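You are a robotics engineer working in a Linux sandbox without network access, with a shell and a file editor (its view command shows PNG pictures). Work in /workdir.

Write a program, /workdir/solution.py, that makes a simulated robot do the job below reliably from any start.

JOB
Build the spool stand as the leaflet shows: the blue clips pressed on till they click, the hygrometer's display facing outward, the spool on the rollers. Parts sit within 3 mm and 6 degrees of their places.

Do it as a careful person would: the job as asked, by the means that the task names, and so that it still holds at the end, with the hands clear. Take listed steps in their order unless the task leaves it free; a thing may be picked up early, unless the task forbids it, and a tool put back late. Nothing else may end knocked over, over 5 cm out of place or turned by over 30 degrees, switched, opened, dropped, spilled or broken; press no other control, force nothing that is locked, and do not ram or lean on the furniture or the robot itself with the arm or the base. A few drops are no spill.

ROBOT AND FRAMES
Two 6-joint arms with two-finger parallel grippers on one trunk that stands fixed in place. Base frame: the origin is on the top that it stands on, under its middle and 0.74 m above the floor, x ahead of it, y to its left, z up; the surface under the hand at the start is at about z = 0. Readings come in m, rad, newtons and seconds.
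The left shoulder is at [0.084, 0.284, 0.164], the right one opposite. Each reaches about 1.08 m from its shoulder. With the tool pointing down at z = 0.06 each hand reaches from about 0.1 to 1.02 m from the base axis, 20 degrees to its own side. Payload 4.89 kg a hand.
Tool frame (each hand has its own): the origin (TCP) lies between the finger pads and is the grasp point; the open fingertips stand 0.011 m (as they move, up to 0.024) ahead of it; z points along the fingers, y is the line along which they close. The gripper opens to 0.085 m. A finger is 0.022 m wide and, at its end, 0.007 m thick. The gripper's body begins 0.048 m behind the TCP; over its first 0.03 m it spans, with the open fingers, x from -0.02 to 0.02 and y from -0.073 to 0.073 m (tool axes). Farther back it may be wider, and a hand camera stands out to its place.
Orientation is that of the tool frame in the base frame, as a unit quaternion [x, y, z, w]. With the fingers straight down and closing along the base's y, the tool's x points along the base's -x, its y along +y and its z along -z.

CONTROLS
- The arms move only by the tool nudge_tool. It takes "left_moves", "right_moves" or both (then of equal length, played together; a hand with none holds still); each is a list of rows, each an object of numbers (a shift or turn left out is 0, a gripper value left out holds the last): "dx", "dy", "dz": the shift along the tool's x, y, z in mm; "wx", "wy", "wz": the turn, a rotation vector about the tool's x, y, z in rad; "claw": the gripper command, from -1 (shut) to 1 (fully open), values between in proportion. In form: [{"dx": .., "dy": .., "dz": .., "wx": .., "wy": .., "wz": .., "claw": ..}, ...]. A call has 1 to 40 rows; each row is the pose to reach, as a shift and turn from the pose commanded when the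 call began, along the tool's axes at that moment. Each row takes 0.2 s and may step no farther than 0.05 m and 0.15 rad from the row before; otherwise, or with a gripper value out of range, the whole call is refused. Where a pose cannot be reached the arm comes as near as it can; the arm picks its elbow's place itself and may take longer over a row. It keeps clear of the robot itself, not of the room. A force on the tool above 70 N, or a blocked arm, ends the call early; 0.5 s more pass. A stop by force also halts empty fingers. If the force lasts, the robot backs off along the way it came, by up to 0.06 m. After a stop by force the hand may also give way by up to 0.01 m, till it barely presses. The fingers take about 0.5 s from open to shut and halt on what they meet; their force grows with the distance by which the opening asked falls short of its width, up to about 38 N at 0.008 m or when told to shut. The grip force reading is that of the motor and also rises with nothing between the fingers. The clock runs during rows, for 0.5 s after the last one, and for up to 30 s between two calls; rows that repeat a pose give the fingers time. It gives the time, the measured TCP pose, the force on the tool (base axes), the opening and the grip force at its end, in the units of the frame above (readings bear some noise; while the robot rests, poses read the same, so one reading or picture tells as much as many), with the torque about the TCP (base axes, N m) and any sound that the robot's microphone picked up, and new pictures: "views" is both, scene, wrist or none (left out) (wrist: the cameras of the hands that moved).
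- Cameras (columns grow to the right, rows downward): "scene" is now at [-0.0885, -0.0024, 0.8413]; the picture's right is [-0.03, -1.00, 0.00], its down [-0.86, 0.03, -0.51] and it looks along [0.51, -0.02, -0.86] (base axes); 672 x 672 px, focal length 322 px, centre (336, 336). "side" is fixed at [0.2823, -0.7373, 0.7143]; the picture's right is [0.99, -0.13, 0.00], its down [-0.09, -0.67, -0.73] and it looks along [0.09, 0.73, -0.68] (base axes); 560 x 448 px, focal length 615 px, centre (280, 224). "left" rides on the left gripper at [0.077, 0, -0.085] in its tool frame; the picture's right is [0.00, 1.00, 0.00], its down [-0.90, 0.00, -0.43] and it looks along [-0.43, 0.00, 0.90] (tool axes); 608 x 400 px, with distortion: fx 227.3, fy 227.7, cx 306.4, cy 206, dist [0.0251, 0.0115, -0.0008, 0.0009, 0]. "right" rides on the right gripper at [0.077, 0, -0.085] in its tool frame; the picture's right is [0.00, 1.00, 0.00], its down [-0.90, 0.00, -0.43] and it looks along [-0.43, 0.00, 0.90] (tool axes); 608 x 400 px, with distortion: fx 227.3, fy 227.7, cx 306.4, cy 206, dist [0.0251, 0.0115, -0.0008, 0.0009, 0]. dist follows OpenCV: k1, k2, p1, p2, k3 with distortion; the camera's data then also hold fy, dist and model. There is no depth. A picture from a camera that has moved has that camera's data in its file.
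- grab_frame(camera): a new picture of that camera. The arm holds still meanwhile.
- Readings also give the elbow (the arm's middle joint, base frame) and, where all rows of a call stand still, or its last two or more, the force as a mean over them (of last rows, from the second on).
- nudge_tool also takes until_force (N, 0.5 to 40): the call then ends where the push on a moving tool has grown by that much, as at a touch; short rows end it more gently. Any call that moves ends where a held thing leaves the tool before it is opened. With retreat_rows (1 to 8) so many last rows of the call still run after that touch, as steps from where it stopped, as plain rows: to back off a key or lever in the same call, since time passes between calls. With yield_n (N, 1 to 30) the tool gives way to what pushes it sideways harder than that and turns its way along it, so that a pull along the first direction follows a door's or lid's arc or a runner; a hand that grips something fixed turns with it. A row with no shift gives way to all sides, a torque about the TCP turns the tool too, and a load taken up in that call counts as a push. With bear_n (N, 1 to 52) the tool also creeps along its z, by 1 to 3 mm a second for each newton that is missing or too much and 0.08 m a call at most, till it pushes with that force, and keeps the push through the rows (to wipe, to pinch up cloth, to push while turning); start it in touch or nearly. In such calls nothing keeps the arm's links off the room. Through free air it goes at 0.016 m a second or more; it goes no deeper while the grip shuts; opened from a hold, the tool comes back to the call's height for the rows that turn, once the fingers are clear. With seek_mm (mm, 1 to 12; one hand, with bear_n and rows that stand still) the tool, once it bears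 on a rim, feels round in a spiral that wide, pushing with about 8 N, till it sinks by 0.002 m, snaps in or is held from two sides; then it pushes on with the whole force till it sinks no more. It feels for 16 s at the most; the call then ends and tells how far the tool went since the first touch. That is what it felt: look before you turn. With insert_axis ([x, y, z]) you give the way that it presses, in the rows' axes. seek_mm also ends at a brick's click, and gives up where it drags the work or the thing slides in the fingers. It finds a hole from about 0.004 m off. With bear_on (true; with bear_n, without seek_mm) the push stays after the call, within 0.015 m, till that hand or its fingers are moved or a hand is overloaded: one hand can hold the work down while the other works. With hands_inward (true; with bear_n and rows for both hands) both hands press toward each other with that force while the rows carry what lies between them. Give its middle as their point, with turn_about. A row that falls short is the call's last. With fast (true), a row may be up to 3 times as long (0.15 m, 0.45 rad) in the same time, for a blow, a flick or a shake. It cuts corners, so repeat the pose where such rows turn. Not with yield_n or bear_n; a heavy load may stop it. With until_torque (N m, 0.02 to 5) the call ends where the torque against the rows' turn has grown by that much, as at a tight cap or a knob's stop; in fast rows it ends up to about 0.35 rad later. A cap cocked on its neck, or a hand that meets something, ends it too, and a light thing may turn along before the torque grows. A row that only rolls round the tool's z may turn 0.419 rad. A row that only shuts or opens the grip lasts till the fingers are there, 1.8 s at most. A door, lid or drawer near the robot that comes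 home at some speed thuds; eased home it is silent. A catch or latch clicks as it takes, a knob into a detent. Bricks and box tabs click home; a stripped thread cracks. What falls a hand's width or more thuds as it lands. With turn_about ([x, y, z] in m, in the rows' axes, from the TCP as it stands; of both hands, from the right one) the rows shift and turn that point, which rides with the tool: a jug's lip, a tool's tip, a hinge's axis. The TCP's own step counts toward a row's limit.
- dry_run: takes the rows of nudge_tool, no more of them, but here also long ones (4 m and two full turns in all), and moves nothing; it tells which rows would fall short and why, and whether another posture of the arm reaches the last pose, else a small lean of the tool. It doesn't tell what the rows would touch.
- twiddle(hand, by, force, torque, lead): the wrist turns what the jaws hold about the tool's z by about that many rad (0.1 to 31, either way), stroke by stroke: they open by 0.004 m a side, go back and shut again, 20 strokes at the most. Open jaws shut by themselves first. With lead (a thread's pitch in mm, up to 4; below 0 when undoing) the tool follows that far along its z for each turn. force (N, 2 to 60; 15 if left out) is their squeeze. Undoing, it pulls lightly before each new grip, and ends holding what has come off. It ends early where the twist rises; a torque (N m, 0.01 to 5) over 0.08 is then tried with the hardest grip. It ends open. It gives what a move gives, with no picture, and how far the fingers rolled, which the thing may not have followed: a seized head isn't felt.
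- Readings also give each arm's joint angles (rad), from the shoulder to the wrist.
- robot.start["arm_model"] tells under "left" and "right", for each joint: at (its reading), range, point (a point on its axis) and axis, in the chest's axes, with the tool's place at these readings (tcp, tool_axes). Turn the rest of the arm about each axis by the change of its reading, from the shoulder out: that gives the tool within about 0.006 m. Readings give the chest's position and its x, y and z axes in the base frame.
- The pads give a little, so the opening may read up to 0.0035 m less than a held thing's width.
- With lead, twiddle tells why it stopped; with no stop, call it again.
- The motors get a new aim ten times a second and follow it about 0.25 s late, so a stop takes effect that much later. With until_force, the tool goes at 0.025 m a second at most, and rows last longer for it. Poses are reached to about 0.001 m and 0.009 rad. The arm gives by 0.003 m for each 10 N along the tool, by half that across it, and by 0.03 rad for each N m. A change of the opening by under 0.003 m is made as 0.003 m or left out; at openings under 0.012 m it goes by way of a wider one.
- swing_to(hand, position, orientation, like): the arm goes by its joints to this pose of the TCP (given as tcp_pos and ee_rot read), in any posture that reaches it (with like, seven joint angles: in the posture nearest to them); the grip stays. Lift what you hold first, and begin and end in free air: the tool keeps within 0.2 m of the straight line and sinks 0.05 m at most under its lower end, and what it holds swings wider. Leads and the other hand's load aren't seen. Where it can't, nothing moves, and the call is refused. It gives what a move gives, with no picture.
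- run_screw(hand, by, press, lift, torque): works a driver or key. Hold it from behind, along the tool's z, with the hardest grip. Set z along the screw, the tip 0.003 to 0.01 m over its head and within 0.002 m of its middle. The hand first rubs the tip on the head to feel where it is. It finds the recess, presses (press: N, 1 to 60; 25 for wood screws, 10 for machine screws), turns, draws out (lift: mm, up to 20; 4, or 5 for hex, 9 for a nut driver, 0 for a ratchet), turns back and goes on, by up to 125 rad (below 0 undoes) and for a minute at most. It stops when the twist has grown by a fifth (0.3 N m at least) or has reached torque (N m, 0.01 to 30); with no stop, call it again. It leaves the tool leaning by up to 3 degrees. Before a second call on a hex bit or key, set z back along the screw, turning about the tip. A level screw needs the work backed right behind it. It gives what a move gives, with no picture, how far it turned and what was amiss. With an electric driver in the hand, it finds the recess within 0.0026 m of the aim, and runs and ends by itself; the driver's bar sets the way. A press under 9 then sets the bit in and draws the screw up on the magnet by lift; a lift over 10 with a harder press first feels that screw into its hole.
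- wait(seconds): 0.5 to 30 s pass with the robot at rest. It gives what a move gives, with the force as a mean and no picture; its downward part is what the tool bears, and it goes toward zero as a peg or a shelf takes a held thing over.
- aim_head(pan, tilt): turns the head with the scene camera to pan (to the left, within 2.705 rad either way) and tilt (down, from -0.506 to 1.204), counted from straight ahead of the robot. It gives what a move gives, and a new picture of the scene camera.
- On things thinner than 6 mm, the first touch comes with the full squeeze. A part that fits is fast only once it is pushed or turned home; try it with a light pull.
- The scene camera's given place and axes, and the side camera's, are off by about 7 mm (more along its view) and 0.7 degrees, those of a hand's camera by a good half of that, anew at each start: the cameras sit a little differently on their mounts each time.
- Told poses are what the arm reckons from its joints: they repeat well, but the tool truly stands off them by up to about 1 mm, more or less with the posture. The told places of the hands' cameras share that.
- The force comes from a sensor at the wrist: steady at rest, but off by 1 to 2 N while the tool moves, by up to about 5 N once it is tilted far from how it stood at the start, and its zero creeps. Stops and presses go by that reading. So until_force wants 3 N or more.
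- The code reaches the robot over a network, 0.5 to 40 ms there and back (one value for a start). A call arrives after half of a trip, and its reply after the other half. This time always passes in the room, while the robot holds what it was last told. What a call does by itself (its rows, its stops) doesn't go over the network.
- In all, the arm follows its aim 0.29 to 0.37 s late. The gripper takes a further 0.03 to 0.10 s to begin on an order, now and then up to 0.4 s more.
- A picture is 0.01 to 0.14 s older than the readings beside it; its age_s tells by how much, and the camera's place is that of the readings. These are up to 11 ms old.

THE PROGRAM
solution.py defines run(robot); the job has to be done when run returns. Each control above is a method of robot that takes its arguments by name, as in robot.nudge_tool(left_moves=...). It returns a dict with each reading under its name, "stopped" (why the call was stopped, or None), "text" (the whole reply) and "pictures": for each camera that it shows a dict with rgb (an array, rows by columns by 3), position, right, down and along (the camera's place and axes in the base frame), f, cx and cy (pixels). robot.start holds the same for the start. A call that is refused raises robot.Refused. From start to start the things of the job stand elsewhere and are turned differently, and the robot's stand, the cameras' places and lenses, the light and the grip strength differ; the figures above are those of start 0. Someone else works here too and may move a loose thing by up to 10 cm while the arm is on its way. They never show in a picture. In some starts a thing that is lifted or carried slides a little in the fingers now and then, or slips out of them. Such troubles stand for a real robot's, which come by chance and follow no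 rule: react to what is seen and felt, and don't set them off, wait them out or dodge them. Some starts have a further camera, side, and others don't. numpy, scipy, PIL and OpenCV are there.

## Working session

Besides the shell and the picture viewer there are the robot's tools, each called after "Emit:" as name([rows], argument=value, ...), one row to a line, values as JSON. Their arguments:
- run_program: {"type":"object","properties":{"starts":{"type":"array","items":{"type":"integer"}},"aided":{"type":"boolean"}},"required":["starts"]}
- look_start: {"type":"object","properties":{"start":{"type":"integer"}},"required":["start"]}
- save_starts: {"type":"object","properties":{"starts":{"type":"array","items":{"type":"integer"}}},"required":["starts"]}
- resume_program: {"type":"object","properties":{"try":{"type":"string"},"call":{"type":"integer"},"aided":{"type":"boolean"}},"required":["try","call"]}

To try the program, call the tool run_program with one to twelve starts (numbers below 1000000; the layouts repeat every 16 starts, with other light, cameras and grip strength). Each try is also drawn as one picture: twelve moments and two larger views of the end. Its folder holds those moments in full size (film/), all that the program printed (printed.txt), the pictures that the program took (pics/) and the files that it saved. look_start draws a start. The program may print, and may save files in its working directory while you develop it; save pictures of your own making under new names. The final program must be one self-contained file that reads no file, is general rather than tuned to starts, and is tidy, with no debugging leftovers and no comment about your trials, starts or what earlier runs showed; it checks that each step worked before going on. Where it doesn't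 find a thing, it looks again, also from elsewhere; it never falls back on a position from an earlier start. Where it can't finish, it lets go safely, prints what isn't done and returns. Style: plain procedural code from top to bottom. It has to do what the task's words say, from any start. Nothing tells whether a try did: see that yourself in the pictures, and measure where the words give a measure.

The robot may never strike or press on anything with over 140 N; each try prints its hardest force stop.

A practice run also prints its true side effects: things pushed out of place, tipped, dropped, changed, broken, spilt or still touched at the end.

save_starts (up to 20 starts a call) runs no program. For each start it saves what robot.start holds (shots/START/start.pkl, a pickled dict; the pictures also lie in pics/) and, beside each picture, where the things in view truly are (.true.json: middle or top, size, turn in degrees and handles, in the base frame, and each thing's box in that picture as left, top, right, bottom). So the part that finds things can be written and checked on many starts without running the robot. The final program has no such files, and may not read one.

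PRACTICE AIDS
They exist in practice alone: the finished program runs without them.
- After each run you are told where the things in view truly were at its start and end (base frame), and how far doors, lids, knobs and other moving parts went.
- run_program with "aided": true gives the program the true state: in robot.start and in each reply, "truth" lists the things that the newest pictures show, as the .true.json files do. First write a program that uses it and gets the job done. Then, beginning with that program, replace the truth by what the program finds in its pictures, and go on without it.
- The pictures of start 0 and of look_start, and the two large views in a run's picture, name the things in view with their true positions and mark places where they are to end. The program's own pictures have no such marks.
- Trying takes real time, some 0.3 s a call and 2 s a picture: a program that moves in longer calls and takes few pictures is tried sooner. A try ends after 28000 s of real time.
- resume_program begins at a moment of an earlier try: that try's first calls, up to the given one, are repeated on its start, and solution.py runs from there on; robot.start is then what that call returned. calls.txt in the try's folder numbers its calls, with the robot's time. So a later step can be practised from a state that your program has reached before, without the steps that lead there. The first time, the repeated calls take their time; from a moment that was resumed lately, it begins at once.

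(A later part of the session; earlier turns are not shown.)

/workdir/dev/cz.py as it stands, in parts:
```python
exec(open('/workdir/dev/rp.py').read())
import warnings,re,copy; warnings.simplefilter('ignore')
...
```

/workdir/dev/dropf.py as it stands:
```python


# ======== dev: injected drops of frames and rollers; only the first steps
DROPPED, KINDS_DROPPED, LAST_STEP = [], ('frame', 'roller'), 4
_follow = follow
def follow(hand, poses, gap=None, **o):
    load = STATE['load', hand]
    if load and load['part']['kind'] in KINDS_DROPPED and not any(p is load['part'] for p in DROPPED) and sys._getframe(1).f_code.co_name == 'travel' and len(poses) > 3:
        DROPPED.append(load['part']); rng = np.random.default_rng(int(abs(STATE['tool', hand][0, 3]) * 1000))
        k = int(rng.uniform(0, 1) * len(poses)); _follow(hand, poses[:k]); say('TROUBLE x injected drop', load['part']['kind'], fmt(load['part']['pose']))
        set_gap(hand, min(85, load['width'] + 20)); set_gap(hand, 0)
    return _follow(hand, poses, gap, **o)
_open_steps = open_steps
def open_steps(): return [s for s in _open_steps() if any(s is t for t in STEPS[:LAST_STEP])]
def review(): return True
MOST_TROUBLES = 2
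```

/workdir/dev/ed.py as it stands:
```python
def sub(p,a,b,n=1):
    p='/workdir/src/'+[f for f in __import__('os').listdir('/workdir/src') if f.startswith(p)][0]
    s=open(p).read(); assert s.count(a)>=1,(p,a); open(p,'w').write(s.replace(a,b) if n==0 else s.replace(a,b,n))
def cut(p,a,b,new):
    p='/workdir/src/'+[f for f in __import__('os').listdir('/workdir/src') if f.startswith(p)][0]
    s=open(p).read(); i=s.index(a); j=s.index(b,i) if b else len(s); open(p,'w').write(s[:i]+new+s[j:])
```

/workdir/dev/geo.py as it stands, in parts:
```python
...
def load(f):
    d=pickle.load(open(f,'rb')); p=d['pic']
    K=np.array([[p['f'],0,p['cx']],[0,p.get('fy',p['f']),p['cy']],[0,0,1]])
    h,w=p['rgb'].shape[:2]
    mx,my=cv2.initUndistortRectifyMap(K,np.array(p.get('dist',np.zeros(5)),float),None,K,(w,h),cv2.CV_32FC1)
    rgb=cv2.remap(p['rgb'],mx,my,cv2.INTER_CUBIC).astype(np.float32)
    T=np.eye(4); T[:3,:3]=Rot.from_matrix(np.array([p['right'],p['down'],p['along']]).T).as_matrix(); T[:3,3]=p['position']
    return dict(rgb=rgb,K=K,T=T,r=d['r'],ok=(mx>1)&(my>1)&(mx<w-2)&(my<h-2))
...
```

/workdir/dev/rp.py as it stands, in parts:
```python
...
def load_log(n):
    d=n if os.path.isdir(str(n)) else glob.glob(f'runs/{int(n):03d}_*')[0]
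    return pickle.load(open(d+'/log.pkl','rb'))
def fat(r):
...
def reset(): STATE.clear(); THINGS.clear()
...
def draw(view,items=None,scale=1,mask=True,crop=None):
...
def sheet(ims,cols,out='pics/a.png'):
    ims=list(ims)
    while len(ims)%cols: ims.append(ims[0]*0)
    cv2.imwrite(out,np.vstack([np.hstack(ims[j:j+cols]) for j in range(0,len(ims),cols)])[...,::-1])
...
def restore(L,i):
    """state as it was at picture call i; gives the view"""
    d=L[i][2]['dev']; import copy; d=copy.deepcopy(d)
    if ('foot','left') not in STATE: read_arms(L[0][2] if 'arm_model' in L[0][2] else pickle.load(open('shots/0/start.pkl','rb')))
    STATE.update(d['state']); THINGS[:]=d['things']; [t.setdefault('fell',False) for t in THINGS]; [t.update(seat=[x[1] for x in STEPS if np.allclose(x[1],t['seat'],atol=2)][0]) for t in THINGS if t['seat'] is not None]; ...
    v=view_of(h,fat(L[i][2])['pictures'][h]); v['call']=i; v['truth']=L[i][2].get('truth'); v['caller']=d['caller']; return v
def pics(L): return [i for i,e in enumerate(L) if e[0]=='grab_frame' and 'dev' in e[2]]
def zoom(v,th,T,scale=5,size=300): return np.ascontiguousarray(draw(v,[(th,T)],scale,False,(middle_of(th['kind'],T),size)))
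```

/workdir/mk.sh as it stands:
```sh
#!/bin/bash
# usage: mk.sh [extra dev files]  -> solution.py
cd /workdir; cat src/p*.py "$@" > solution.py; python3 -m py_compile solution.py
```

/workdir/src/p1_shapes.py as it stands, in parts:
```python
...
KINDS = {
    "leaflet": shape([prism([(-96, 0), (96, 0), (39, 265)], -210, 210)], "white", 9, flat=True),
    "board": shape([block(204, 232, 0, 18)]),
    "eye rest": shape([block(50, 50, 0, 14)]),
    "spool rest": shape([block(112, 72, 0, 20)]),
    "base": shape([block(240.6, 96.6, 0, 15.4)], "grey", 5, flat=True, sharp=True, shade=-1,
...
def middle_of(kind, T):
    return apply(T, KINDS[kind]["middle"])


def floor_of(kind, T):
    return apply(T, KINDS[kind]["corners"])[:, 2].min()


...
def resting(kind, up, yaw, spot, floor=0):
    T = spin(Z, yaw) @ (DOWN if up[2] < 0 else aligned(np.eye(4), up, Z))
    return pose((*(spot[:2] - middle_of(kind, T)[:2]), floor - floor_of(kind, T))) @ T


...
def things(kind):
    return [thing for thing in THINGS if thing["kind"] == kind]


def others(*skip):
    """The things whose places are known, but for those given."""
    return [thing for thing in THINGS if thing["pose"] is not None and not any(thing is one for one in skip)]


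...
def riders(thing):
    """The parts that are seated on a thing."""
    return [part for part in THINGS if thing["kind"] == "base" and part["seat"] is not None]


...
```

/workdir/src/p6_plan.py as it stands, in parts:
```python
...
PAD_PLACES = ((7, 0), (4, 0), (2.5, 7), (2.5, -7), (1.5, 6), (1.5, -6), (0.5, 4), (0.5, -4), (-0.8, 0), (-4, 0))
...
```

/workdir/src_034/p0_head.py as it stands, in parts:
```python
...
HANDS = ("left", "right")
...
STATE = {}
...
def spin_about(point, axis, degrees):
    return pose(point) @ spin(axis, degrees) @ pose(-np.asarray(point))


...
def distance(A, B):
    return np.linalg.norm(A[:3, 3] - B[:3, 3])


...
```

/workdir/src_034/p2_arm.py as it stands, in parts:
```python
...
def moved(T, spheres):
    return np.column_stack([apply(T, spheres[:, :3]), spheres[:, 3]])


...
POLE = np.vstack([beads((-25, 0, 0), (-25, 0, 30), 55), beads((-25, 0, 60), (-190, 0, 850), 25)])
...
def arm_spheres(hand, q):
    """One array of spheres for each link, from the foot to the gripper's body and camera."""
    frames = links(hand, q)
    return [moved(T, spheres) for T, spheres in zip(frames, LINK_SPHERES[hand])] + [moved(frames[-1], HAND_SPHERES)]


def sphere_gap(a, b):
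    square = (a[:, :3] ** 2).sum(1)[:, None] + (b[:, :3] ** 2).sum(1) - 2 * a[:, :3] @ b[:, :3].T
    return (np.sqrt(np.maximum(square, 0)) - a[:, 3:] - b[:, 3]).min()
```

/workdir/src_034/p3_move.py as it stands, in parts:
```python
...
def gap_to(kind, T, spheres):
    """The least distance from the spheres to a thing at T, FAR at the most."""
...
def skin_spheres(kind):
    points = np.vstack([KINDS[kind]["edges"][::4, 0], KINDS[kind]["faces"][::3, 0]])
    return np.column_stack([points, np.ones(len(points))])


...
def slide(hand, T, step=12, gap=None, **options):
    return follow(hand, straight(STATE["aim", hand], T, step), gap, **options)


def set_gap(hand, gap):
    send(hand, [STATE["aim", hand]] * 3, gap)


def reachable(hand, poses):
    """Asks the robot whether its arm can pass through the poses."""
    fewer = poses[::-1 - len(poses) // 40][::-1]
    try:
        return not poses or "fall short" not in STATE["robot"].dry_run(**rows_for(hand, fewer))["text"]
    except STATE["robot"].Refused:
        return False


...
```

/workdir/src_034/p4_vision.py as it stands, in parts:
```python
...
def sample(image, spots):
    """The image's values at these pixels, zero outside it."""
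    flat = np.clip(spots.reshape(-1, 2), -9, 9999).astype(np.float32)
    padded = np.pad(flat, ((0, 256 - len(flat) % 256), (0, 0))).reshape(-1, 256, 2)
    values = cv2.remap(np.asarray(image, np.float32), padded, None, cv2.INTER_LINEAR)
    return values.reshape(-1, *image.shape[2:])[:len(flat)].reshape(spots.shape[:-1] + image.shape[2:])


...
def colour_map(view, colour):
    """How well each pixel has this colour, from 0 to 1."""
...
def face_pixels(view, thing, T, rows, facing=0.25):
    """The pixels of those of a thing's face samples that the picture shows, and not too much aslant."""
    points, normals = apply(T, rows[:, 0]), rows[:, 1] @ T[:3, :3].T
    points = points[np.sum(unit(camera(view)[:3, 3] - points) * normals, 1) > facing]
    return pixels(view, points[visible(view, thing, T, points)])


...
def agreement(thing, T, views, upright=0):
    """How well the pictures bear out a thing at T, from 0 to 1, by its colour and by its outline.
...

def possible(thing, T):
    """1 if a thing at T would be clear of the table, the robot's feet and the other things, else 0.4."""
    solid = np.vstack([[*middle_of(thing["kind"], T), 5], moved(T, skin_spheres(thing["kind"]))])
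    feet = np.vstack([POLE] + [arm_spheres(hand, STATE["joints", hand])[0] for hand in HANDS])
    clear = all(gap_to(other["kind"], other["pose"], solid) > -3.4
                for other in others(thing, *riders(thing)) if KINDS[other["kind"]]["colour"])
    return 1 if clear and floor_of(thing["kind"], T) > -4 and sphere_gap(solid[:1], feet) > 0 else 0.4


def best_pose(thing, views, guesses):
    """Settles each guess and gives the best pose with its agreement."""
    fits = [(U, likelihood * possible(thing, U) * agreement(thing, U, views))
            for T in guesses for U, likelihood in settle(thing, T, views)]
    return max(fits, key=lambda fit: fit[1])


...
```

```bash
cd /workdir; for s in 0 3 9; do echo == $s; grep -E "TROUBLE|detour|inspect (frame|roller)|seated|^[0-9]+ plan" runs/035_start$s/dev.txt | cut -c1-130; done; echo == 14; grep -n -E "TROUBLE|best roller|inspect roller" runs/035_start14/dev.txt | cut -c1-130 | tail -32 | head -22
```

```text
== 0
89 inspect frame [417.1 204.8   5.9 -90.1  -0.   -0. ] err [ 0.1 -0.2 -0.1] y-90.0 t0
89 plan frame ('left', 0, 1, 8, 0)
99 TROUBLE x injected drop frame [401.5 -56.8  76.  -89.   -0.2  -0.2]
101 TROUBLE the frame left the fingers 0.94
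121 inspect frame [402.1 -57.1   5.6 -89.    0.   -0. ] err [ 0.1  0.9 -0.4] y-89.0 t0
127 inspect frame [402.1 -57.3   5.6 -89.    0.   -0. ] err [ 0.1  0.7 -0.4] y-89.0 t0
127   seated frame True 0.9 err [-0.1  1.   0. ] y-89.0 t0
133 inspect frame [463.2 204.9   5.9 -90.1  -0.   -0. ] err [ 0.2 -0.1 -0.1] y-90.0 t0
133 plan frame ('left', 0, 0, 8, 0)
144 TROUBLE x injected drop frame [477.2 -23.7 118.7 -89.   -0.1  -0.1]
146 TROUBLE the frame left the fingers 0.93
164 inspect frame [477.2 -23.8  15.5  90.9  -0.    0. ] err [ 0.2  0.2 -0.5] y-89.0 t0
170 inspect frame [477.3 -23.8  15.5  90.9  -0.    0. ] err [ 0.3  0.2 -0.5] y-89.0 t0
170 plan frame ('left', 0, 0, 8, 0)
187   seated frame True 0.94 err [-0.2  0.1 -0. ] y-89.0 t0
193 inspect roller [347.1 163.9  26.   89.9  -0.    0. ] err [ 0.1 -0.1 -0. ] y-90.0 t90
193 plan roller ('left', 0, 4, 20.5, 0)
203 TROUBLE x injected drop roller [364.6 142.4  91.7  90.    0.2   0. ]
205 TROUBLE the roller left the fingers 0.89
225 inspect roller [364.4 141.1  26.2 -90.    0.   -0. ] err [0.4 0.1 0.2] y-90.0 t90
231 inspect roller [364.5 141.2  26.2 -89.9   0.   -0. ] err [0.5 0.2 0.2] y-90.0 t90
231 plan roller ('left', 0, 3, 20.5, 0)
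246   seated roller True 0.84 err [0.3 0.7 0. ] y-89.0 t90
252 inspect roller [346.9 243.7  25.6  89.9   0.    0. ] err [-0.1  0.7 -0.4] y-90.0 t90
252 plan roller ('left', 0, 5, 20.5, 0)
262 TROUBLE x injected drop roller [377.8 207.4 100.9  89.9   0.2  -0. ]
264 TROUBLE the roller left the fingers 0.86
284 inspect roller [373.5 206.2  26.1 -90.2  -0.   -0. ] err [0.5 0.2 0.1] y-90.0 t90
290 inspect roller [373.5 206.2  26.2 -90.1   0.   -0. ] err [0.5 0.2 0.2] y-90.0 t90
290 plan roller ('left', 0, 4, 20.5, 0)
305   seated roller True 0.81 err [-0.1  0.7 -0. ] y-89.0 t90
== 3
90 inspect frame [417.4 255.    5.8 -90.2   0.   -0. ] err [ 0.4 -0.  -0.2] y-90.0 t0
90 plan frame ('left', 0, 1, 8, 0)
99 TROUBLE x injected drop frame [421.2 179.3 120.2 -88.5   0.1  -0. ]
101 TROUBLE the frame left the fingers 0.93
119 inspect frame [418.  178.4  14.1  98.3   0.   -0. ] err [-0.   0.4  0.1] y-82.0 t0
125 inspect frame [418.1 178.5  13.9  98.3   0.   -0. ] err [ 0.1  0.5 -0.1] y-82.0 t0
125 plan frame ('left', 0, 0, 8, 0)
142   seated frame True 0.94 err [ 0.6 -0.5  0. ] y-85.0 t0
148 inspect frame [463.3 254.7   5.7 -90.    0.   -0. ] err [ 0.3 -0.3 -0.3] y-90.0 t0
148 plan frame ('left', 0, 1, 8, 0)
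157 TROUBLE x injected drop frame [445.3 193.4 116.  -89.4   0.   -0. ]
159 TROUBLE the frame left the fingers 0.93
177 inspect frame [440.2 201.4  14.2 -92.4  -0.   -0. ] err [0.2 0.4 0.2] y-92.0 t0
183 inspect frame [440.1 201.3  14.2 -92.5  -0.   -0. ] err [0.1 0.3 0.2] y-92.0 t0
183 plan frame ('left', 0, 1, 8, 0)
198   seated frame True 0.86 err [ 0.3  0.2 -0. ] y-85.0 t0
204 inspect roller [347.  214.1  25.6  89.8  -0.    0. ] err [ 0.   0.1 -0.4] y-90.0 t90
204 plan roller ('left', 0, 4, 20.5, 0)
213 TROUBLE x injected drop roller [367.5 116.2  99.   91.8   0.1   0. ]
215 TROUBLE the roller left the fingers 0.89
356 inspect roller [367.6 100.9  26.1  91.1  -0.    0. ] err [ 0.6 -0.1  0.1] y91.0 t90
362 inspect roller [367.5 101.   25.9 -88.9   0.    0. ] err [ 0.5 -0.  -0.1] y91.0 t90
362 plan roller ('right', 0, 10, 20.5, 0)
377   seated roller True 0.79 err [0.5 0.  0. ] y95.0 t90
388 inspect roller [347.4 293.6  25.4  89.5  -0.    0. ] err [ 0.4 -0.4 -0.6] y-90.0 t90
388 plan roller ('left', 0, 5, 20.5, 0)
398 TROUBLE x injected drop roller [349.   79.2  97.2  94.1   0.2  -0.2]
400 TROUBLE the roller left the fingers 0.91
420 inspect roller [371.8  82.   26.4 -90.8   0.   -0. ] err [-0.2 -0.  -0.6] y-91.0 t87
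426 inspect roller [371.6  82.   26.4 -90.4   0.   -0. ] err [-0.4  0.  -0.6] y-91.0 t87
426 plan roller None
426 detour None
432 TROUBLE x dragged True [439.5 106.8  26.4 -90.4   0.   -0. ]
438 inspect roller [407.2  87.9  19.9 -85.6   0.  -17.4] err [ 0.2 -0.1 -0.1] y-83.0 t73
438 plan roller ('left', 0, 2, 20.5, 7)
453   seated roller True 0.83 err [ 0.5 -0.1 -0. ] y-86.0 t90
== 9
101 inspect frame [416.7 203.5   5.9  89.8  -0.   -0. ] err [-0.3 -1.5 -0.1] y-90.0 t0
101 plan frame ('left', 0, 2, 8, 0)
110 TROUBLE x injected drop frame [419.3 179.1 117.6  95.4   0.1   0.3]
112 TROUBLE the frame left the fingers 0.88
132 inspect frame [418.9 179.3  14.2 -84.7   0.    0. ] err [-1.1 -0.7  0.2] y-85.0 t0
138 inspect frame [418.9 179.3  13.9  95.3   0.    0. ] err [-1.1 -0.7 -0.1] y-85.0 t0
138 plan frame ('left', 0, 2, 8, 0)
161   seated frame True 0.94 err [-0.5 -0.5  0. ] y146.0 t0
167 inspect frame [462.2 204.1   5.6 -90.1   0.   -0. ] err [-0.8 -0.9 -0.4] y-90.0 t0
167 plan frame ('left', 0, 1, 8, 0)
177 TROUBLE x injected drop frame [461.9 203.  115.8 -90.2  -0.   -0.2]
179 TROUBLE the frame left the fingers 0.92
197 inspect frame [462.5 204.1   5.5  89.8   0.    0. ] err [-0.5 -0.9 -0.5] y-90.0 t0
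203 inspect frame [462.4 203.9   5.8  89.8   0.   -0. ] err [-0.6 -1.1 -0.2] y-90.0 t0
203 plan frame ('left', 0, 1, 8, 0)
212 TROUBLE the frame left the fingers 0.93
231 inspect frame [462.1 204.2   5.9  89.8   0.    0. ] err [-0.9 -0.8 -0.1] y-90.0 t0
237 inspect frame [462.3 204.3   6.  -90.2  -0.    0. ] err [-0.7 -0.7  0. ] y-90.0 t0
237 plan frame ('right', 0, 4, 8, 0)
255   seated frame True 0.93 err [ 0.3 -0.4 -0. ] y-34.0 t0
264 inspect roller [346.6 162.7  25.4  89.9  -0.    0. ] err [-0.4 -1.3 -0.6] y-90.0 t90
264 plan roller ('left', 0, 6, 20.5, 0)
274 TROUBLE x injected drop roller [358.2 105.9  93.4 108.3   0.2   0. ]
276 TROUBLE the roller left the fingers 0.81
297 inspect roller [382.2  67.2  14.  -23.4  -0.    0. ] err [0.2 0.2 0. ] y51.0 t95
303 inspect roller [380.8  66.2  16.4 -23.7  -0.    0. ] err [-1.2 -0.8  2.4] y51.0 t95
303 plan roller ('left', 0, 0, 20.5, 0)
339   seated roller True 0.82 err [-1.  -0.9 -0. ] y-34.0 t90
345 inspect roller [346.2 241.2  26.  -90.    0.    0. ] err [-0.8 -0.8 -0. ] y-90.0 t90
345 plan roller ('left', 0, 5, 20.5, 0)
354 TROUBLE x injected drop roller [421.8  -0.3 105.4 -44.    0.1   0. ]
356 TROUBLE the roller left the fingers 0.79
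376 inspect roller [489.6  51.3  12.  126.6   0.   -0. ] err [-0.4 -0.7 -0. ] y-53.0 t90
382 inspect roller [489.6  51.3  12.  126.7  -0.    0. ] err [-0.4 -0.7 -0. ] y-53.0 t90
382 plan roller ('left', 0, 1, 20.5, 0)
397   seated roller True 0.83 err [-0.6 -0.6  0. ] y-34.0 t90
== 14
116:1250    best roller 2 [ 229.5   34.    20.6 -120.3    0.    -0. ] 0.44
117:1259    best roller 2 [ 364.2    2.    31.4 -104.3   -0.     0. ] 0.32
118:1259    best roller 3 [231.3  30.4  12.   59.6   0.    0. ] 0.32
119:1280    best roller 3 [231.2  30.4  12.   59.5   0.    0. ] 0.33
120:1329    best roller 2 [367.3  18.7  30.3  79.8  -0.    0. ] 0.32
121:1329    best roller 2 [-59.5 136.2  16.1   4.9  -0.   -0. ] 0.36
122:1329    best roller 3 [ 231.4   30.4   12.  -120.5    0.     0. ] 0.32
123:1380    best roller 3 [ 231.3   30.6   12.  -120.6    0.     0. ] 0.31
124:1433 TROUBLE the roller cannot be found 0.22
125:1457    best roller 2 [229.4  33.8  20.   59.8  -0.    0. ] 0.42
126:1466    best roller 3 [ 231.3   30.4   12.  -120.4   -0.     0. ] 0.32
127:1478    best roller 2 [ -63.2 -196.8   16.8  177.7   -0.    -0. ] 0.31
128:1545    best roller 2 [-56.9  99.7  16.9 -10.1   0.   -0. ] 0.33
129:1545    best roller 3 [ 231.5   30.4   12.  -120.5    0.     0. ] 0.32
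130:1596    best roller 2 [-75.5 138.6  12.    5.   -0.   -0. ] 0.36
131:1596    best roller 3 [ 231.3   30.3   12.  -120.5   -0.     0. ] 0.32
132:1642 TROUBLE the roller cannot be found 0.03
133:1662    best roller 2 [232.2  33.3  21.7  60.   -0.   -0. ] 0.44
134:1671    best roller 3 [231.2  30.5  12.   59.6   0.   -0. ] 0.31
135:1750    best roller 2 [-54.5  98.7  17.5  -8.9  -0.    0. ] 0.34
136:1750    best roller 3 [ 231.4   30.5   12.  -120.5   -0.     0. ] 0.32
137:1801    best roller 3 [231.3  30.5  12.   59.4   0.   -0. ] 0.32
```

```bash
cd /workdir && cat > /tmp/t.py <<'EOF'
exec(open('/workdir/dev/rp.py').read())
L=load_log('runs/035_start14'); P=[i for i in pics(L) if 1250<i<=1280]
reset(); restore(L,pics(L)[0]); ims=[]; ims2=[]
T=resting('roller',Z,59.6,np.array([231.3,30.4]))
for i in P[:6]:
    v=restore(L,i); th=[t for t in things('roller') if t['pose'] is None or distance(t['pose'],T)<30][0]
    kind=KINDS['roller']; fp=face_pixels(v,th,T,kind['faces'],0.25); c=sample(colour_map(v,'white'),fp)
    print(i,v['hand'],round(agreement(th,T,[v]),2),'colour',c.mean().round(2),np.percentile(sample(v['tones'],fp),[10,50,90],axis=0).T.round(2).tolist(),STATE['wood',v['hand']])
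    ims.append(zoom(v,th,T,2,250)); w=dict(v); w['rgb']=255*colour_map(v,'white')[...,None].repeat(3,2); ims2.append(np.ascontiguousarray(draw(w,[],2,False,(middle_of('roller',T),250))))
sheet(ims+ims2,6)
EOF
python3 /tmp/t.py
```

```text
1253 left 0.76 colour 0.91 [[-0.14, -0.13, -0.1], [0.2, 0.23, 0.25], [-0.21, 0.06, 0.26]] [ 0.13 -0.27  5.01]
1256 left 0.82 colour 0.89 [[-0.14, -0.13, -0.09], [0.18, 0.23, 0.25], [-0.28, 0.1, 0.25]] [ 0.13 -0.27  5.01]
1259 left 0.75 colour 0.89 [[-0.14, -0.13, -0.1], [0.2, 0.24, 0.25], [-0.28, 0.14, 0.21]] [ 0.13 -0.27  5.01]
1262 left 0.64 colour 0.92 [[-0.14, -0.13, -0.1], [0.2, 0.24, 0.25], [-0.01, 0.18, 0.29]] [ 0.13 -0.27  5.01]
1265 left 0.73 colour 0.94 [[-0.14, -0.14, -0.11], [0.2, 0.24, 0.25], [-0.08, 0.11, 0.28]] [ 0.13 -0.27  5.01]
1268 left 0.69 colour 0.96 [[-0.14, -0.14, -0.11], [0.21, 0.24, 0.25], [-0.04, 0.17, 0.25]] [ 0.13 -0.27  5.01]
```

View /workdir/pics/a.png

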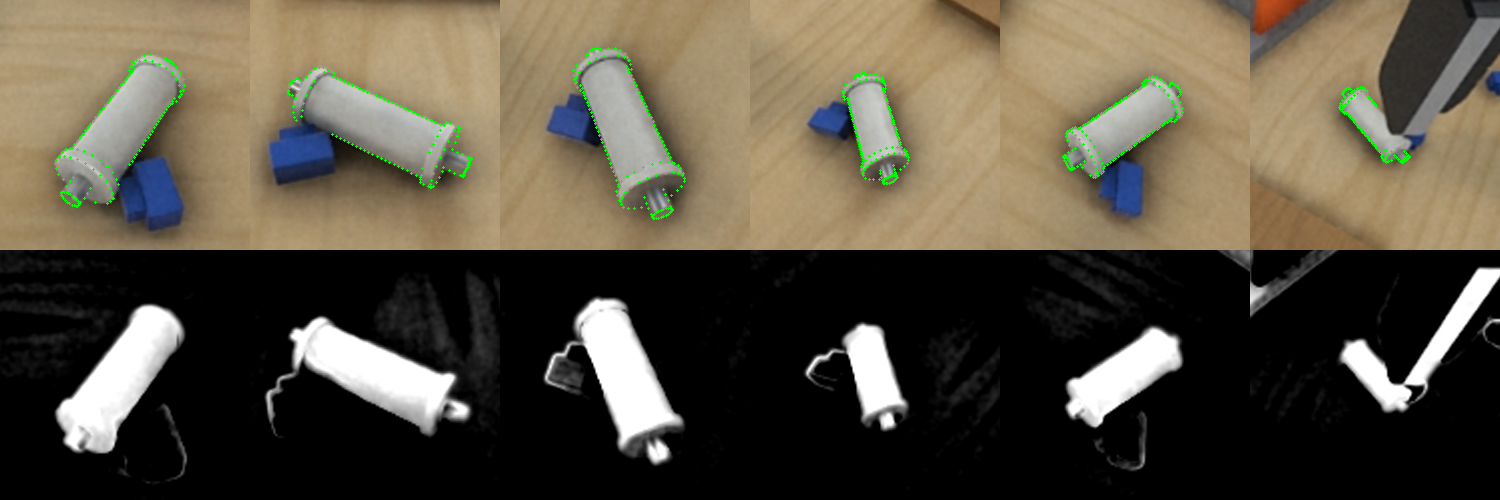

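```bash
cd /workdir && python3 - <<'EOF'
exec(open('/workdir/dev/ed.py').read())
cut('p4','def possible(','def best_pose(','''def possible(thing, T):
    """1 if a thing at T would be clear of the table, the robot's feet and all that it cannot have pushed aside, else 0.4."""
    solid = np.vstack([[*middle_of(thing["kind"], T), 5], moved(T, skin_spheres(thing["kind"]))])
    feet = np.vstack([POLE] + [arm_spheres(hand, STATE["joints", hand])[0] for hand in HANDS])
    firm = [other for other in others(thing, *riders(thing))
            if other["seat"] is not None or other["kind"] in (thing["kind"], "base", "leaflet", "spool")]
    clear = all(gap_to(other["kind"], other["pose"], solid) > -3.4 for other in firm)
    return 1 if clear and floor_of(thing["kind"], T) > -4 and sphere_gap(solid[:1], feet) > 0 else 0.4


''')
s=open('dev/dropf.py').read()
s=s.replace("('frame', 'roller'), 4","('frame',), 2").replace("        set_gap(hand, min(85,","        P = load['part']['pose']; slide(hand, spin_about(P[:3, 3], P[:3, 0], rng.choice([-1, 1]) * rng.uniform(20, 35)) @ STATE['aim', hand])\n        set_gap(hand, min(85,").replace("MOST_TROUBLES = 2","MOST_TROUBLES = -4")
open('dev/dropt.py','w').write(s)
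EOF
./mk.sh dev/wrap.py dev/dropt.py
```

```text
(no output)
```

Emit:
run_program(starts=[1,5,8,12], aided=true)

```text
start 1: the program ran to its end; ended at 734 s after 393 calls; force stops 0; side effects: none; picture: runs/036_start1/film.png
truly, at the start (base frame, m): stand base middle [0.398, -0.025, 0.008], turned -153.0 degrees; orange side frame middle [0.417, 0.205, 0.033], turned -90.0 degrees; white roller middle [0.347, 0.244, 0.026], turned -90.0 degrees; orange side frame middle [0.463, 0.205, 0.033], turned -90.0 degrees; white roller middle [0.347, 0.164, 0.026], turned -90.0 degrees; green desiccant pod middle [0.195, -0.49, 0.022], turned -13.0 degrees; black hygrometer middle [0.123, -0.115, 0.019], turned -154.0 degrees; yellow filament eye middle [0.28, -0.394, 0.04], turned -113.0 degrees; small sample spool middle [0.351, -0.229, 0.084], turned -96.0 degrees; blue axle clip middle [0.5, 0.302, 0.006], turned 84.0 degrees; blue axle clip middle [0.208, -0.034, 0.006], turned -98.0 degrees; blue axle clip middle [0.183, 0.226, 0.006], turned 74.0 degrees; blue axle clip middle [0.141, -0.052, 0.006], turned -178.0 degrees; leaflet middle [0.658, -0.031, 0.133], turned -90.0 degrees; parts board middle [0.365, 0.205, 0.009], turned -90.0 degrees; spool rest middle [0.351, -0.227, 0.01], turned -96.0 degrees
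truly, at the end (base frame, m): stand base middle [0.398, -0.025, 0.008], turned -153.0 degrees; orange side frame middle [0.413, -0.055, 0.033], turned -154.0 degrees; white roller middle [0.347, 0.244, 0.026], turned -90.0 degrees; orange side frame middle [0.383, 0.006, 0.033], turned -153.0 degrees; white roller middle [0.347, 0.164, 0.026], turned -90.0 degrees; green desiccant pod middle [0.195, -0.49, 0.022], turned -13.0 degrees; black hygrometer middle [0.123, -0.115, 0.019], turned -154.0 degrees; yellow filament eye middle [0.28, -0.394, 0.04], turned -113.0 degrees; small sample spool middle [0.351, -0.229, 0.084], turned -96.0 degrees; blue axle clip middle [0.5, 0.302, 0.006], turned 84.0 degrees; blue axle clip middle [0.208, -0.034, 0.006], turned -98.0 degrees; blue axle clip middle [0.183, 0.226, 0.006], turned 74.0 degrees; blue axle clip middle [0.141, -0.052, 0.006], turned -178.0 degrees
Trying again: the frame left the fingers
Trying again: the frame left the fingers
Trying again: there is no way to the frame
Trying again: there is no way to the frame
Trying again: there is no way to the frame
Trying again: there is no way to the frame
The spool stand is built.

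start 5: the program ran to its end; ended at 616 s after 284 calls; force stops 0; side effects: none; picture: runs/036_start5/film.png
truly, at the start (base frame, m): stand base middle [0.401, -0.092, 0.008], turned -142.0 degrees; orange side frame middle [0.417, 0.205, 0.033], turned -90.0 degrees; white roller middle [0.347, 0.244, 0.026], turned -90.0 degrees; orange side frame middle [0.463, 0.205, 0.033], turned -90.0 degrees; white roller middle [0.347, 0.164, 0.026], turned -90.0 degrees; green desiccant pod middle [0.21, -0.132, 0.022], turned 119.0 degrees; black hygrometer middle [0.301, -0.401, 0.019], turned -80.0 degrees; yellow filament eye middle [0.179, -0.321, 0.04], turned -111.0 degrees; small sample spool middle [0.393, -0.325, 0.084], turned -69.0 degrees; blue axle clip middle [0.497, 0.185, 0.006], turned -27.0 degrees; blue axle clip middle [0.166, 0.13, 0.006], turned 54.0 degrees; blue axle clip middle [0.254, 0.35, 0.006], turned -90.0 degrees; blue axle clip middle [0.073, 0.245, 0.006], turned -150.0 degrees; leaflet middle [0.663, -0.084, 0.133], turned -90.0 degrees; parts board middle [0.365, 0.205, 0.009], turned -90.0 degrees; spool rest middle [0.392, -0.323, 0.01], turned -69.0 degrees
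truly, at the end (base frame, m): stand base middle [0.401, -0.092, 0.008], turned -142.0 degrees; orange side frame middle [0.422, -0.119, 0.033], turned 38.0 degrees; white roller middle [0.347, 0.244, 0.026], turned -90.0 degrees; orange side frame middle [0.38, -0.065, 0.033], turned 38.0 degrees; white roller middle [0.347, 0.164, 0.026], turned -90.0 degrees; green desiccant pod middle [0.21, -0.132, 0.022], turned 119.0 degrees; black hygrometer middle [0.301, -0.401, 0.019], turned -80.0 degrees; yellow filament eye middle [0.179, -0.321, 0.04], turned -111.0 degrees; small sample spool middle [0.393, -0.325, 0.084], turned -69.0 degrees; blue axle clip middle [0.497, 0.185, 0.006], turned -27.0 degrees; blue axle clip middle [0.166, 0.13, 0.006], turned 54.0 degrees; blue axle clip middle [0.254, 0.35, 0.006], turned -90.0 degrees; blue axle clip middle [0.073, 0.245, 0.006], turned -150.0 degrees
Trying again: the frame left the fingers
Trying again: the fingers did not close squarely on the frame
Trying again: the frame left the fingers
The spool stand is built.

start 8: the program ran to its end; ended at 363 s after 233 calls; force stops 0; side effects: none; picture: runs/036_start8/film.png
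truly, at the start (base frame, m): stand base middle [0.361, -0.083, 0.008], turned -147.0 degrees; orange side frame middle [0.388, 0.213, 0.033], turned -91.0 degrees; white roller middle [0.318, 0.253, 0.026], turned -91.0 degrees; orange side frame middle [0.434, 0.212, 0.033], turned -91.0 degrees; white roller middle [0.317, 0.173, 0.026], turned -91.0 degrees; green desiccant pod middle [0.262, -0.309, 0.022], turned -153.0 degrees; black hygrometer middle [0.424, -0.437, 0.019], turned 9.0 degrees; yellow filament eye middle [0.234, -0.46, 0.04], turned -69.0 degrees; small sample spool middle [0.446, -0.315, 0.084], turned -79.0 degrees; blue axle clip middle [0.513, 0.146, 0.006], turned 16.0 degrees; blue axle clip middle [0.139, 0.142, 0.006], turned 117.0 degrees; blue axle clip middle [0.282, 0.368, 0.006], turned -111.0 degrees; blue axle clip middle [0.148, -0.03, 0.006], turned -38.0 degrees; spool rest middle [0.445, -0.313, 0.01], turned -79.0 degrees; leaflet middle [0.639, -0.099, 0.133], turned -91.0 degrees; parts board middle [0.336, 0.214, 0.009], turned -91.0 degrees
truly, at the end (base frame, m): stand base middle [0.361, -0.083, 0.008], turned -147.0 degrees; orange side frame middle [0.379, -0.111, 0.033], turned -147.0 degrees; white roller middle [0.251, 0.238, 0.026], turned 122.0 degrees; orange side frame middle [0.342, -0.054, 0.033], turned -148.0 degrees; white roller middle [0.317, 0.173, 0.026], turned -91.0 degrees; green desiccant pod middle [0.262, -0.309, 0.022], turned -153.0 degrees; black hygrometer middle [0.424, -0.437, 0.019], turned 9.0 degrees; yellow filament eye middle [0.234, -0.46, 0.04], turned -69.0 degrees; small sample spool middle [0.446, -0.315, 0.084], turned -79.0 degrees; blue axle clip middle [0.513,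 0.146, 0.006], turned 16.0 degrees; blue axle clip middle [0.139, 0.142, 0.006], turned 117.0 degrees; blue axle clip middle [0.282, 0.368, 0.006], turned -111.0 degrees; blue axle clip middle [0.148, -0.03, 0.006], turned -38.0 degrees; guide rest middle [0.234, -0.46, 0.007], turned -69.0 degrees
Trying again: the frame left the fingers
Trying again: the frame left the fingers
The spool stand is built.

start 12: the program ran to its end; ended at 445 s after 243 calls; force stops 0; side effects: none; picture: runs/036_start12/film.png
truly, at the start (base frame, m): stand base middle [0.426, -0.017, 0.008], turned -81.0 degrees; orange side frame middle [0.438, 0.238, 0.033], turned -88.0 degrees; white roller middle [0.367, 0.275, 0.026], turned -88.0 degrees; orange side frame middle [0.484, 0.239, 0.033], turned -88.0 degrees; white roller middle [0.369, 0.195, 0.026], turned -88.0 degrees; green desiccant pod middle [0.417, -0.403, 0.022], turned 134.0 degrees; black hygrometer middle [0.236, -0.131, 0.019], turned -78.0 degrees; yellow filament eye middle [0.232, -0.313, 0.04], turned -129.0 degrees; small sample spool middle [0.453, -0.244, 0.084], turned -111.0 degrees; blue axle clip middle [0.306, 0.391, 0.006], turned -104.0 degrees; blue axle clip middle [0.318, 0.043, 0.006], turned -85.0 degrees; blue axle clip middle [0.196, 0.107, 0.006], turned 14.0 degrees; blue axle clip middle [0.237, -0.051, 0.006], turned -160.0 degrees; leaflet middle [0.641, 0.084, 0.133], turned -84.0 degrees; parts board middle [0.386, 0.236, 0.009], turned -88.0 degrees; spool rest middle [0.454, -0.242, 0.01], turned -111.0 degrees
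truly, at the end (base frame, m): stand base middle [0.426, -0.017, 0.008], turned -81.0 degrees; orange side frame middle [0.46, -0.012, 0.033], turned -81.0 degrees; white roller middle [0.366, 0.275, 0.026], turned -88.0 degrees; orange side frame middle [0.393, -0.023, 0.033], turned 99.0 degrees; white roller middle [0.369, 0.195, 0.026], turned -88.0 degrees; green desiccant pod middle [0.417, -0.403, 0.022], turned 134.0 degrees; black hygrometer middle [0.236, -0.131, 0.019], turned -78.0 degrees; yellow filament eye middle [0.232, -0.313, 0.04], turned -129.0 degrees; small sample spool middle [0.453, -0.244, 0.084], turned -111.0 degrees; blue axle clip middle [0.306, 0.391, 0.006], turned -104.0 degrees; blue axle clip middle [0.318, 0.043, 0.006], turned -85.0 degrees; blue axle clip middle [0.196, 0.107, 0.006], turned 14.0 degrees; blue axle clip middle [0.237, -0.051, 0.006], turned -160.0 degrees; new hot end middle [0.338, 1.02, 0.029], turned -90.0 degrees; spare part rest middle [0.34, 1.02, 0.011], turned -90.0 degrees
Trying again: the frame left the fingers
Trying again: the frame left the fingers
The spool stand is built.
```

```bash
cd /workdir; for s in 1 5 8 12; do echo == $s; grep -E "TROUBLE|detour|inspect (frame|roller)|seated|^[0-9]+ plan" runs/036_start$s/dev.txt | cut -c1-120 | awk '{k=$2 $3 $4 $5; if (k!=last) print; last=k}'; done
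```

```text
== 1
133 inspect frame [417.2 204.8   5.8 -90.2   0.    0. ] err [ 0.2 -0.2 -0.2] y-90.0 t0
133 plan frame ('left', 0, 1, 8, 0)
142 TROUBLE x injected drop frame [417.4 204.9  90.8 -90.4  -0.   -0.2]
145 TROUBLE the frame left the fingers 0.92
165 inspect frame [416.6 204.2   6.7  89.8   0.1  10.8] err [0.7 0.2 0.2] y-90.0 t10
171 inspect frame [416.5 204.2   6.5  89.7   0.1  10.8] err [0.6 0.2 0. ] y-90.0 t10
171 plan frame ('left', 0, 2, 8, 11)
187   seated frame True 0.91 err [ 0.3 -0.1 -0. ] y-154.0 t0
193 inspect frame [463.5 204.6   5.7 -90.2   0.    0. ] err [ 0.5 -0.4 -0.3] y-90.0 t0
193 plan frame ('left', 0, 1, 8, 0)
202 TROUBLE x injected drop frame [ 382.6    6.4   89.9 -153.4    0.    -0.2]
205 TROUBLE the frame left the fingers 0.93
223 inspect frame [ 383.3    6.6   20.1 -153.1   -0.   -90. ] err [0.5 0.5 0.1] y-153.0 t90
229 inspect frame [ 383.2    6.6   20.1 -153.    -0.   -90. ] err [0.4 0.5 0.1] y-153.0 t90
229 plan frame None
229 detour ('left', 0, 44, 38.5, '[ 207. -240.    4.   90.    0.  -90.]')
249 inspect frame [342.9 420.1   4.  -45.2  -0.  -90. ] err [ 1.  -0.9 -0. ] y-45.0 t90
249 plan frame None
249 detour ('left', 0, 113, 54, '[ 160.9 -220.9   58.   135.   -90.     0. ]')
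274 inspect frame [ 161.5 -220.9   58.  -137.1  -90.   -88.1] err [ 0.5 -0.1  0. ] y135.0 t90
274 plan frame ('left', 1, 76, 8, 52)
285 TROUBLE there is no way to the frame 0.9
291 inspect frame [ 161.2 -221.    58.  -176.   -90.   -49.5] err [ 0.2 -0.3  0. ] y135.0 t90
297 plan frame ('left', 1, 82, 8, 45)
307 TROUBLE there is no way to the frame 0.84
313 inspect frame [ 161.2 -221.1   58.  -158.5  -90.   -67. ] err [ 0.2 -0.4  0. ] y135.0 t90
319 plan frame ('left', 1, 86, 8, 52)
329 TROUBLE there is no way to the frame 0.87
335 inspect frame [ 161.1 -221.3   58.   159.6  -90.   -25.1] err [ 0.1 -0.5  0. ] y135.0 t90
335 plan frame ('left', 1, 92, 8, 45)
346 TROUBLE there is no way to the frame 0.88
352 inspect frame [ 161.1 -221.    58.  -163.3  -90.   -62.2] err [ 0.  -0.3  0. ] y135.0 t90
352 plan frame None
352 detour ('right', 0, 6, 8, '[ 153. -240.   58.  180.  -90.    0.]')
373 inspect frame [ 153.3 -239.3   58.   119.8  -90.    60.1] err [ 0.3 -0.4  0. ] y90.0 t90
373 plan frame ('right', 0, 50, 8, 38)
390   seated frame True 0.9 err [ 0.  -0.4 -0. ] y-153.0 t0
== 5
92 inspect frame [417.5 205.3   5.8  89.9   0.    0. ] err [ 0.5  0.3 -0.2] y-90.0 t0
92 plan frame ('left', 0, 1, 8, 0)
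102 TROUBLE x injected drop frame [444.4 129.2  86.2  75.7   0.2  -0.1]
105 TROUBLE the frame left the fingers 0.95
123 inspect frame [443.2  80.2  14.2 -99.7  10.1  88.5] err [ 0.6  0.6 -0. ] y-100.0 t88
129 inspect frame [443.2  80.3  14.4 -99.7   9.9  88.9] err [ 0.6  0.7 -0.1] y-100.0 t88
129 plan frame None
129 detour ('left', 0, 101, 54, '[299.1 -19.1  58.  -45.  -90.    0. ]')
136 TROUBLE the fingers did not close squarely on the frame 0.92
143 inspect frame [ 433.4   77.3   13.3 -102.2    9.5   87.5] err [-0.   0.8 -0.6] y-102.0 t88
143 plan frame None
143 detour ('left', 0, 102, 54, '[299.1 -19.1  58.  -45.  -90.    0. ]')
165 inspect frame [299.2 -19.   58.   54.8 -90.  -99. ] err [ 0.8 -0.2  0. ] y46.0 t90
165 plan frame ('left', 0, 42, 8, 45)
182   seated frame True 0.92 err [-0.   0.5  0. ] y38.0 t0
188 inspect frame [463.3 205.1   5.4 -90.   -0.   -0. ] err [ 0.3  0.1 -0.6] y-90.0 t0
188 plan frame ('left', 0, 1, 8, 0)
198 TROUBLE x injected drop frame [463.1 179.7 116.6 -95.4   0.3   0.1]
201 TROUBLE the frame left the fingers 0.94
220 inspect frame [464.  179.6  18.  -95.3  -0.   90. ] err [0.2 0.1 0. ] y-95.0 t90
226 inspect frame [464.1 179.5  17.9 -95.2   0.   90. ] err [ 0.3 -0.  -0.1] y-95.0 t90
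226 plan frame None
226 detour ('left', 0, 48, 38.5, '[ 299.1  -19.1    4.  -135.     0.    90. ]')
245 inspect frame [ 299.4  -19.4    4.  -135.2   -0.    90. ] err [ 0.4 -0.3 -0. ] y-135.0 t90
245 plan frame None
245 detour ('left', 0, 113, 54, '[299.1 -19.1  58.  -45.  -90.    0. ]')
266 inspect frame [ 298.4  -18.8   58.    62.2  -90.  -107.3] err [0.3 0.3 0. ] y-45.0 t90
266 plan frame ('left', 0, 42, 8, 45)
282   seated frame True 0.9 err [ 0.4  0.1 -0. ] y38.0 t0
== 8
91 inspect frame [387.8 212.5   5.8 -91.1   0.   -0. ] err [-0.2 -0.5 -0.2] y-91.0 t0
91 plan frame ('left', 0, 1, 8, 0)
100 TROUBLE x injected drop frame [387.8 212.2  75.7 -91.   -0.    0.2]
103 TROUBLE the frame left the fingers 0.95
123 inspect frame [387.5 213.3   6.2  89.    0.   -0. ] err [ 0.5 -0.7  0.2] y-91.0 t0
129 plan frame ('left', 0, 1, 8, 0)
145   seated frame True 0.93 err [-0.2  0.1  0. ] y-147.0 t0
151 inspect frame [433.7 211.6   5.8 -91.   -0.    0. ] err [-0.3 -0.4 -0.2] y-91.0 t0
178 inspect roller [250.8 237.   26.4 -57.5   0.   -0. ] err [-0.2 -1.   0.4] y122.0 t90
178 plan frame ('left', 0, 1, 8, 0)
188 TROUBLE the frame left the fingers 0.94
206 inspect frame [403.2  63.5   7.3  55.8  -6.8   4.4] err [ 0.1 -0.3 -0. ] y-124.0 t8
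212 inspect frame [403.3  63.6   7.2  55.8  -6.9   4.4] err [ 0.2 -0.2 -0. ] y-124.0 t8
212 plan frame ('left', 0, 1, 8, 8)
229   seated frame True 0.94 err [ 0.1 -0.3 -0. ] y-148.0 t0
== 12
88 inspect frame [438.2 238.3   6.  -88.   -0.   -0. ] err [ 0.2  0.3 -0. ] y-88.0 t0
88 plan frame ('left', 0, 1, 8, 0)
97 TROUBLE x injected drop frame [470.6  80.6 123.3 -83.2  -0.2  -0.1]
100 TROUBLE the frame left the fingers 0.9
118 inspect frame [472.6  96.1   7.8 -76.2   7.9   1.6] err [ 0.8  0.3 -0.4] y-76.0 t8
124 inspect frame [472.5  96.    8.  -76.2   8.    1.7] err [ 0.6  0.2 -0.3] y-76.0 t8
124 plan frame ('left', 0, 1, 8, 8)
139   seated frame True 0.94 err [0.3 0.6 0. ] y-81.0 t0
145 inspect frame [484.1 240.    6.   92.1  -0.   -0. ] err [ 0.1  1.  -0. ] y-88.0 t0
145 plan frame ('left', 0, 1, 8, 0)
156 TROUBLE x injected drop frame [393.4 -22.1 115.9  99.    0.2   0. ]
159 TROUBLE the frame left the fingers 0.9
177 inspect frame [391.6 -22.6  19.9 -81.3   0.  -90. ] err [ 0.3  0.5 -0.1] y-81.0 t90
183 plan frame None
183 detour ('left', 0, 41, 38.5, '[439.1 460.9   4.   45.    0.  -90. ]')
203 inspect frame [437.8 460.6   4.   45.2   0.  -90. ] err [0.6 0.6 0. ] y45.0 t90
203 plan frame None
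203 detour ('left', 0, 114, 54, '[420. 507.  58.  90. -90.   0.]')
224 inspect frame [419.3 506.8  58.  173.9 -90.  -83.8] err [0.4 0.8 0. ] y90.0 t90
224 plan frame ('left', 0, 43, 8, 38)
241   seated frame True 0.92 err [ 0.   1.3 -0. ] y99.0 t0
```

```bash
cd /workdir && cat > /tmp/t.py <<'EOF'
exec(open('/workdir/dev/rp.py').read())
L=load_log('runs/036_start1')
for i in range(274,287): print(i,L[i][0],len(list(L[i][1].values())[0]),L[i][2]['text'][:330].replace('\n',' ') if L[i][0]=='dry_run' else '')
import collections; C=collections.Counter()
for d in sorted(glob.glob('runs/02[3-9]_*')+glob.glob('runs/03[56]_*')):
    if os.path.exists(d+'/log.pkl'):
        for n,kw,r in load_log(d):
            if n=='dry_run': C['fall short' in r['text']]+=1
print(C)
EOF
python3 /tmp/t.py; grep -h "no way" runs/0[23]*/printed.txt | sort | uniq -c
```

```text
274 grab_frame 5 
275 dry_run 23 every row is in reach
276 nudge_tool 15 
277 nudge_tool 10 
278 dry_run 22 left hand would fall short: row 22 (row 22: the arm would meet the other arm; short by 0.018 m and 0.052 rad; no clear posture reaches the last pose from here; it does with the tool turned by [-0.227, 0.227, 0.419] rad about the base axes)
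279 dry_run 22 left hand would fall short: row 21, 22 (row 21: the arm would meet the other arm; short by 0.018 m and 0.052 rad; no clear posture reaches the last pose from here; it does with the tool turned by [-0.227, 0.227, 0.419] rad about the base axes)
280 dry_run 26 left hand would fall short: row 26 (row 26: the arm would meet the other arm; short by 0.012 m and 0.035 rad; no clear posture reaches the last pose from here; it does with the tool turned by [-0.227, 0.227, 0.419] rad about the base axes)
281 dry_run 27 left hand would fall short: row 26, 27 (row 26: the arm would meet the other arm; short by 0.014 m and 0.035 rad; no clear posture reaches the last pose from here; it does with the tool turned by [-0.227, 0.227, 0.419] rad about the base axes)
282 dry_run 24 left hand would fall short: row 24 (row 24: the arm would meet the other arm; short by 0.014 m and 0.035 rad; no clear posture reaches the last pose from here; it does with the tool turned by [-0.227, 0.227, 0.419] rad about the base axes)
283 dry_run 25 left hand would fall short: row 24, 25 (row 24: the arm would meet the other arm; short by 0.016 m and 0.035 rad; no clear posture reaches the last pose from here; it does with the tool turned by [-0.227, 0.227, 0.419] rad about the base axes)
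284 dry_run 20 left hand would fall short: row 20 (row 20: the arm would meet the other arm; short by 0.012 m and 0.017 rad; no clear posture reaches the last pose from here; it does with the tool turned by [-0.227, 0.227, 0.419] rad about the base axes)
285 dry_run 21 left hand would fall short: row 20, 21 (row 20: the arm would meet the other arm; short by 0.014 m and 0.035 rad; no clear posture reaches the last pose from here; it does with the tool turned by [-0.227, 0.227, 0.419] rad about the base axes)
286 dry_run 23 every row is in reach
Counter({False: 6539, True: 185})
     30 Trying again: there is no way to put the frame down
     26 Trying again: there is no way to the clip
      1 Trying again: there is no way to the eye
      4 Trying again: there is no way to the frame
      2 Trying again: there is no way to the pod
```

```bash
cd /workdir && ./mk.sh dev/wrap.py
```

```text
(no output)
```

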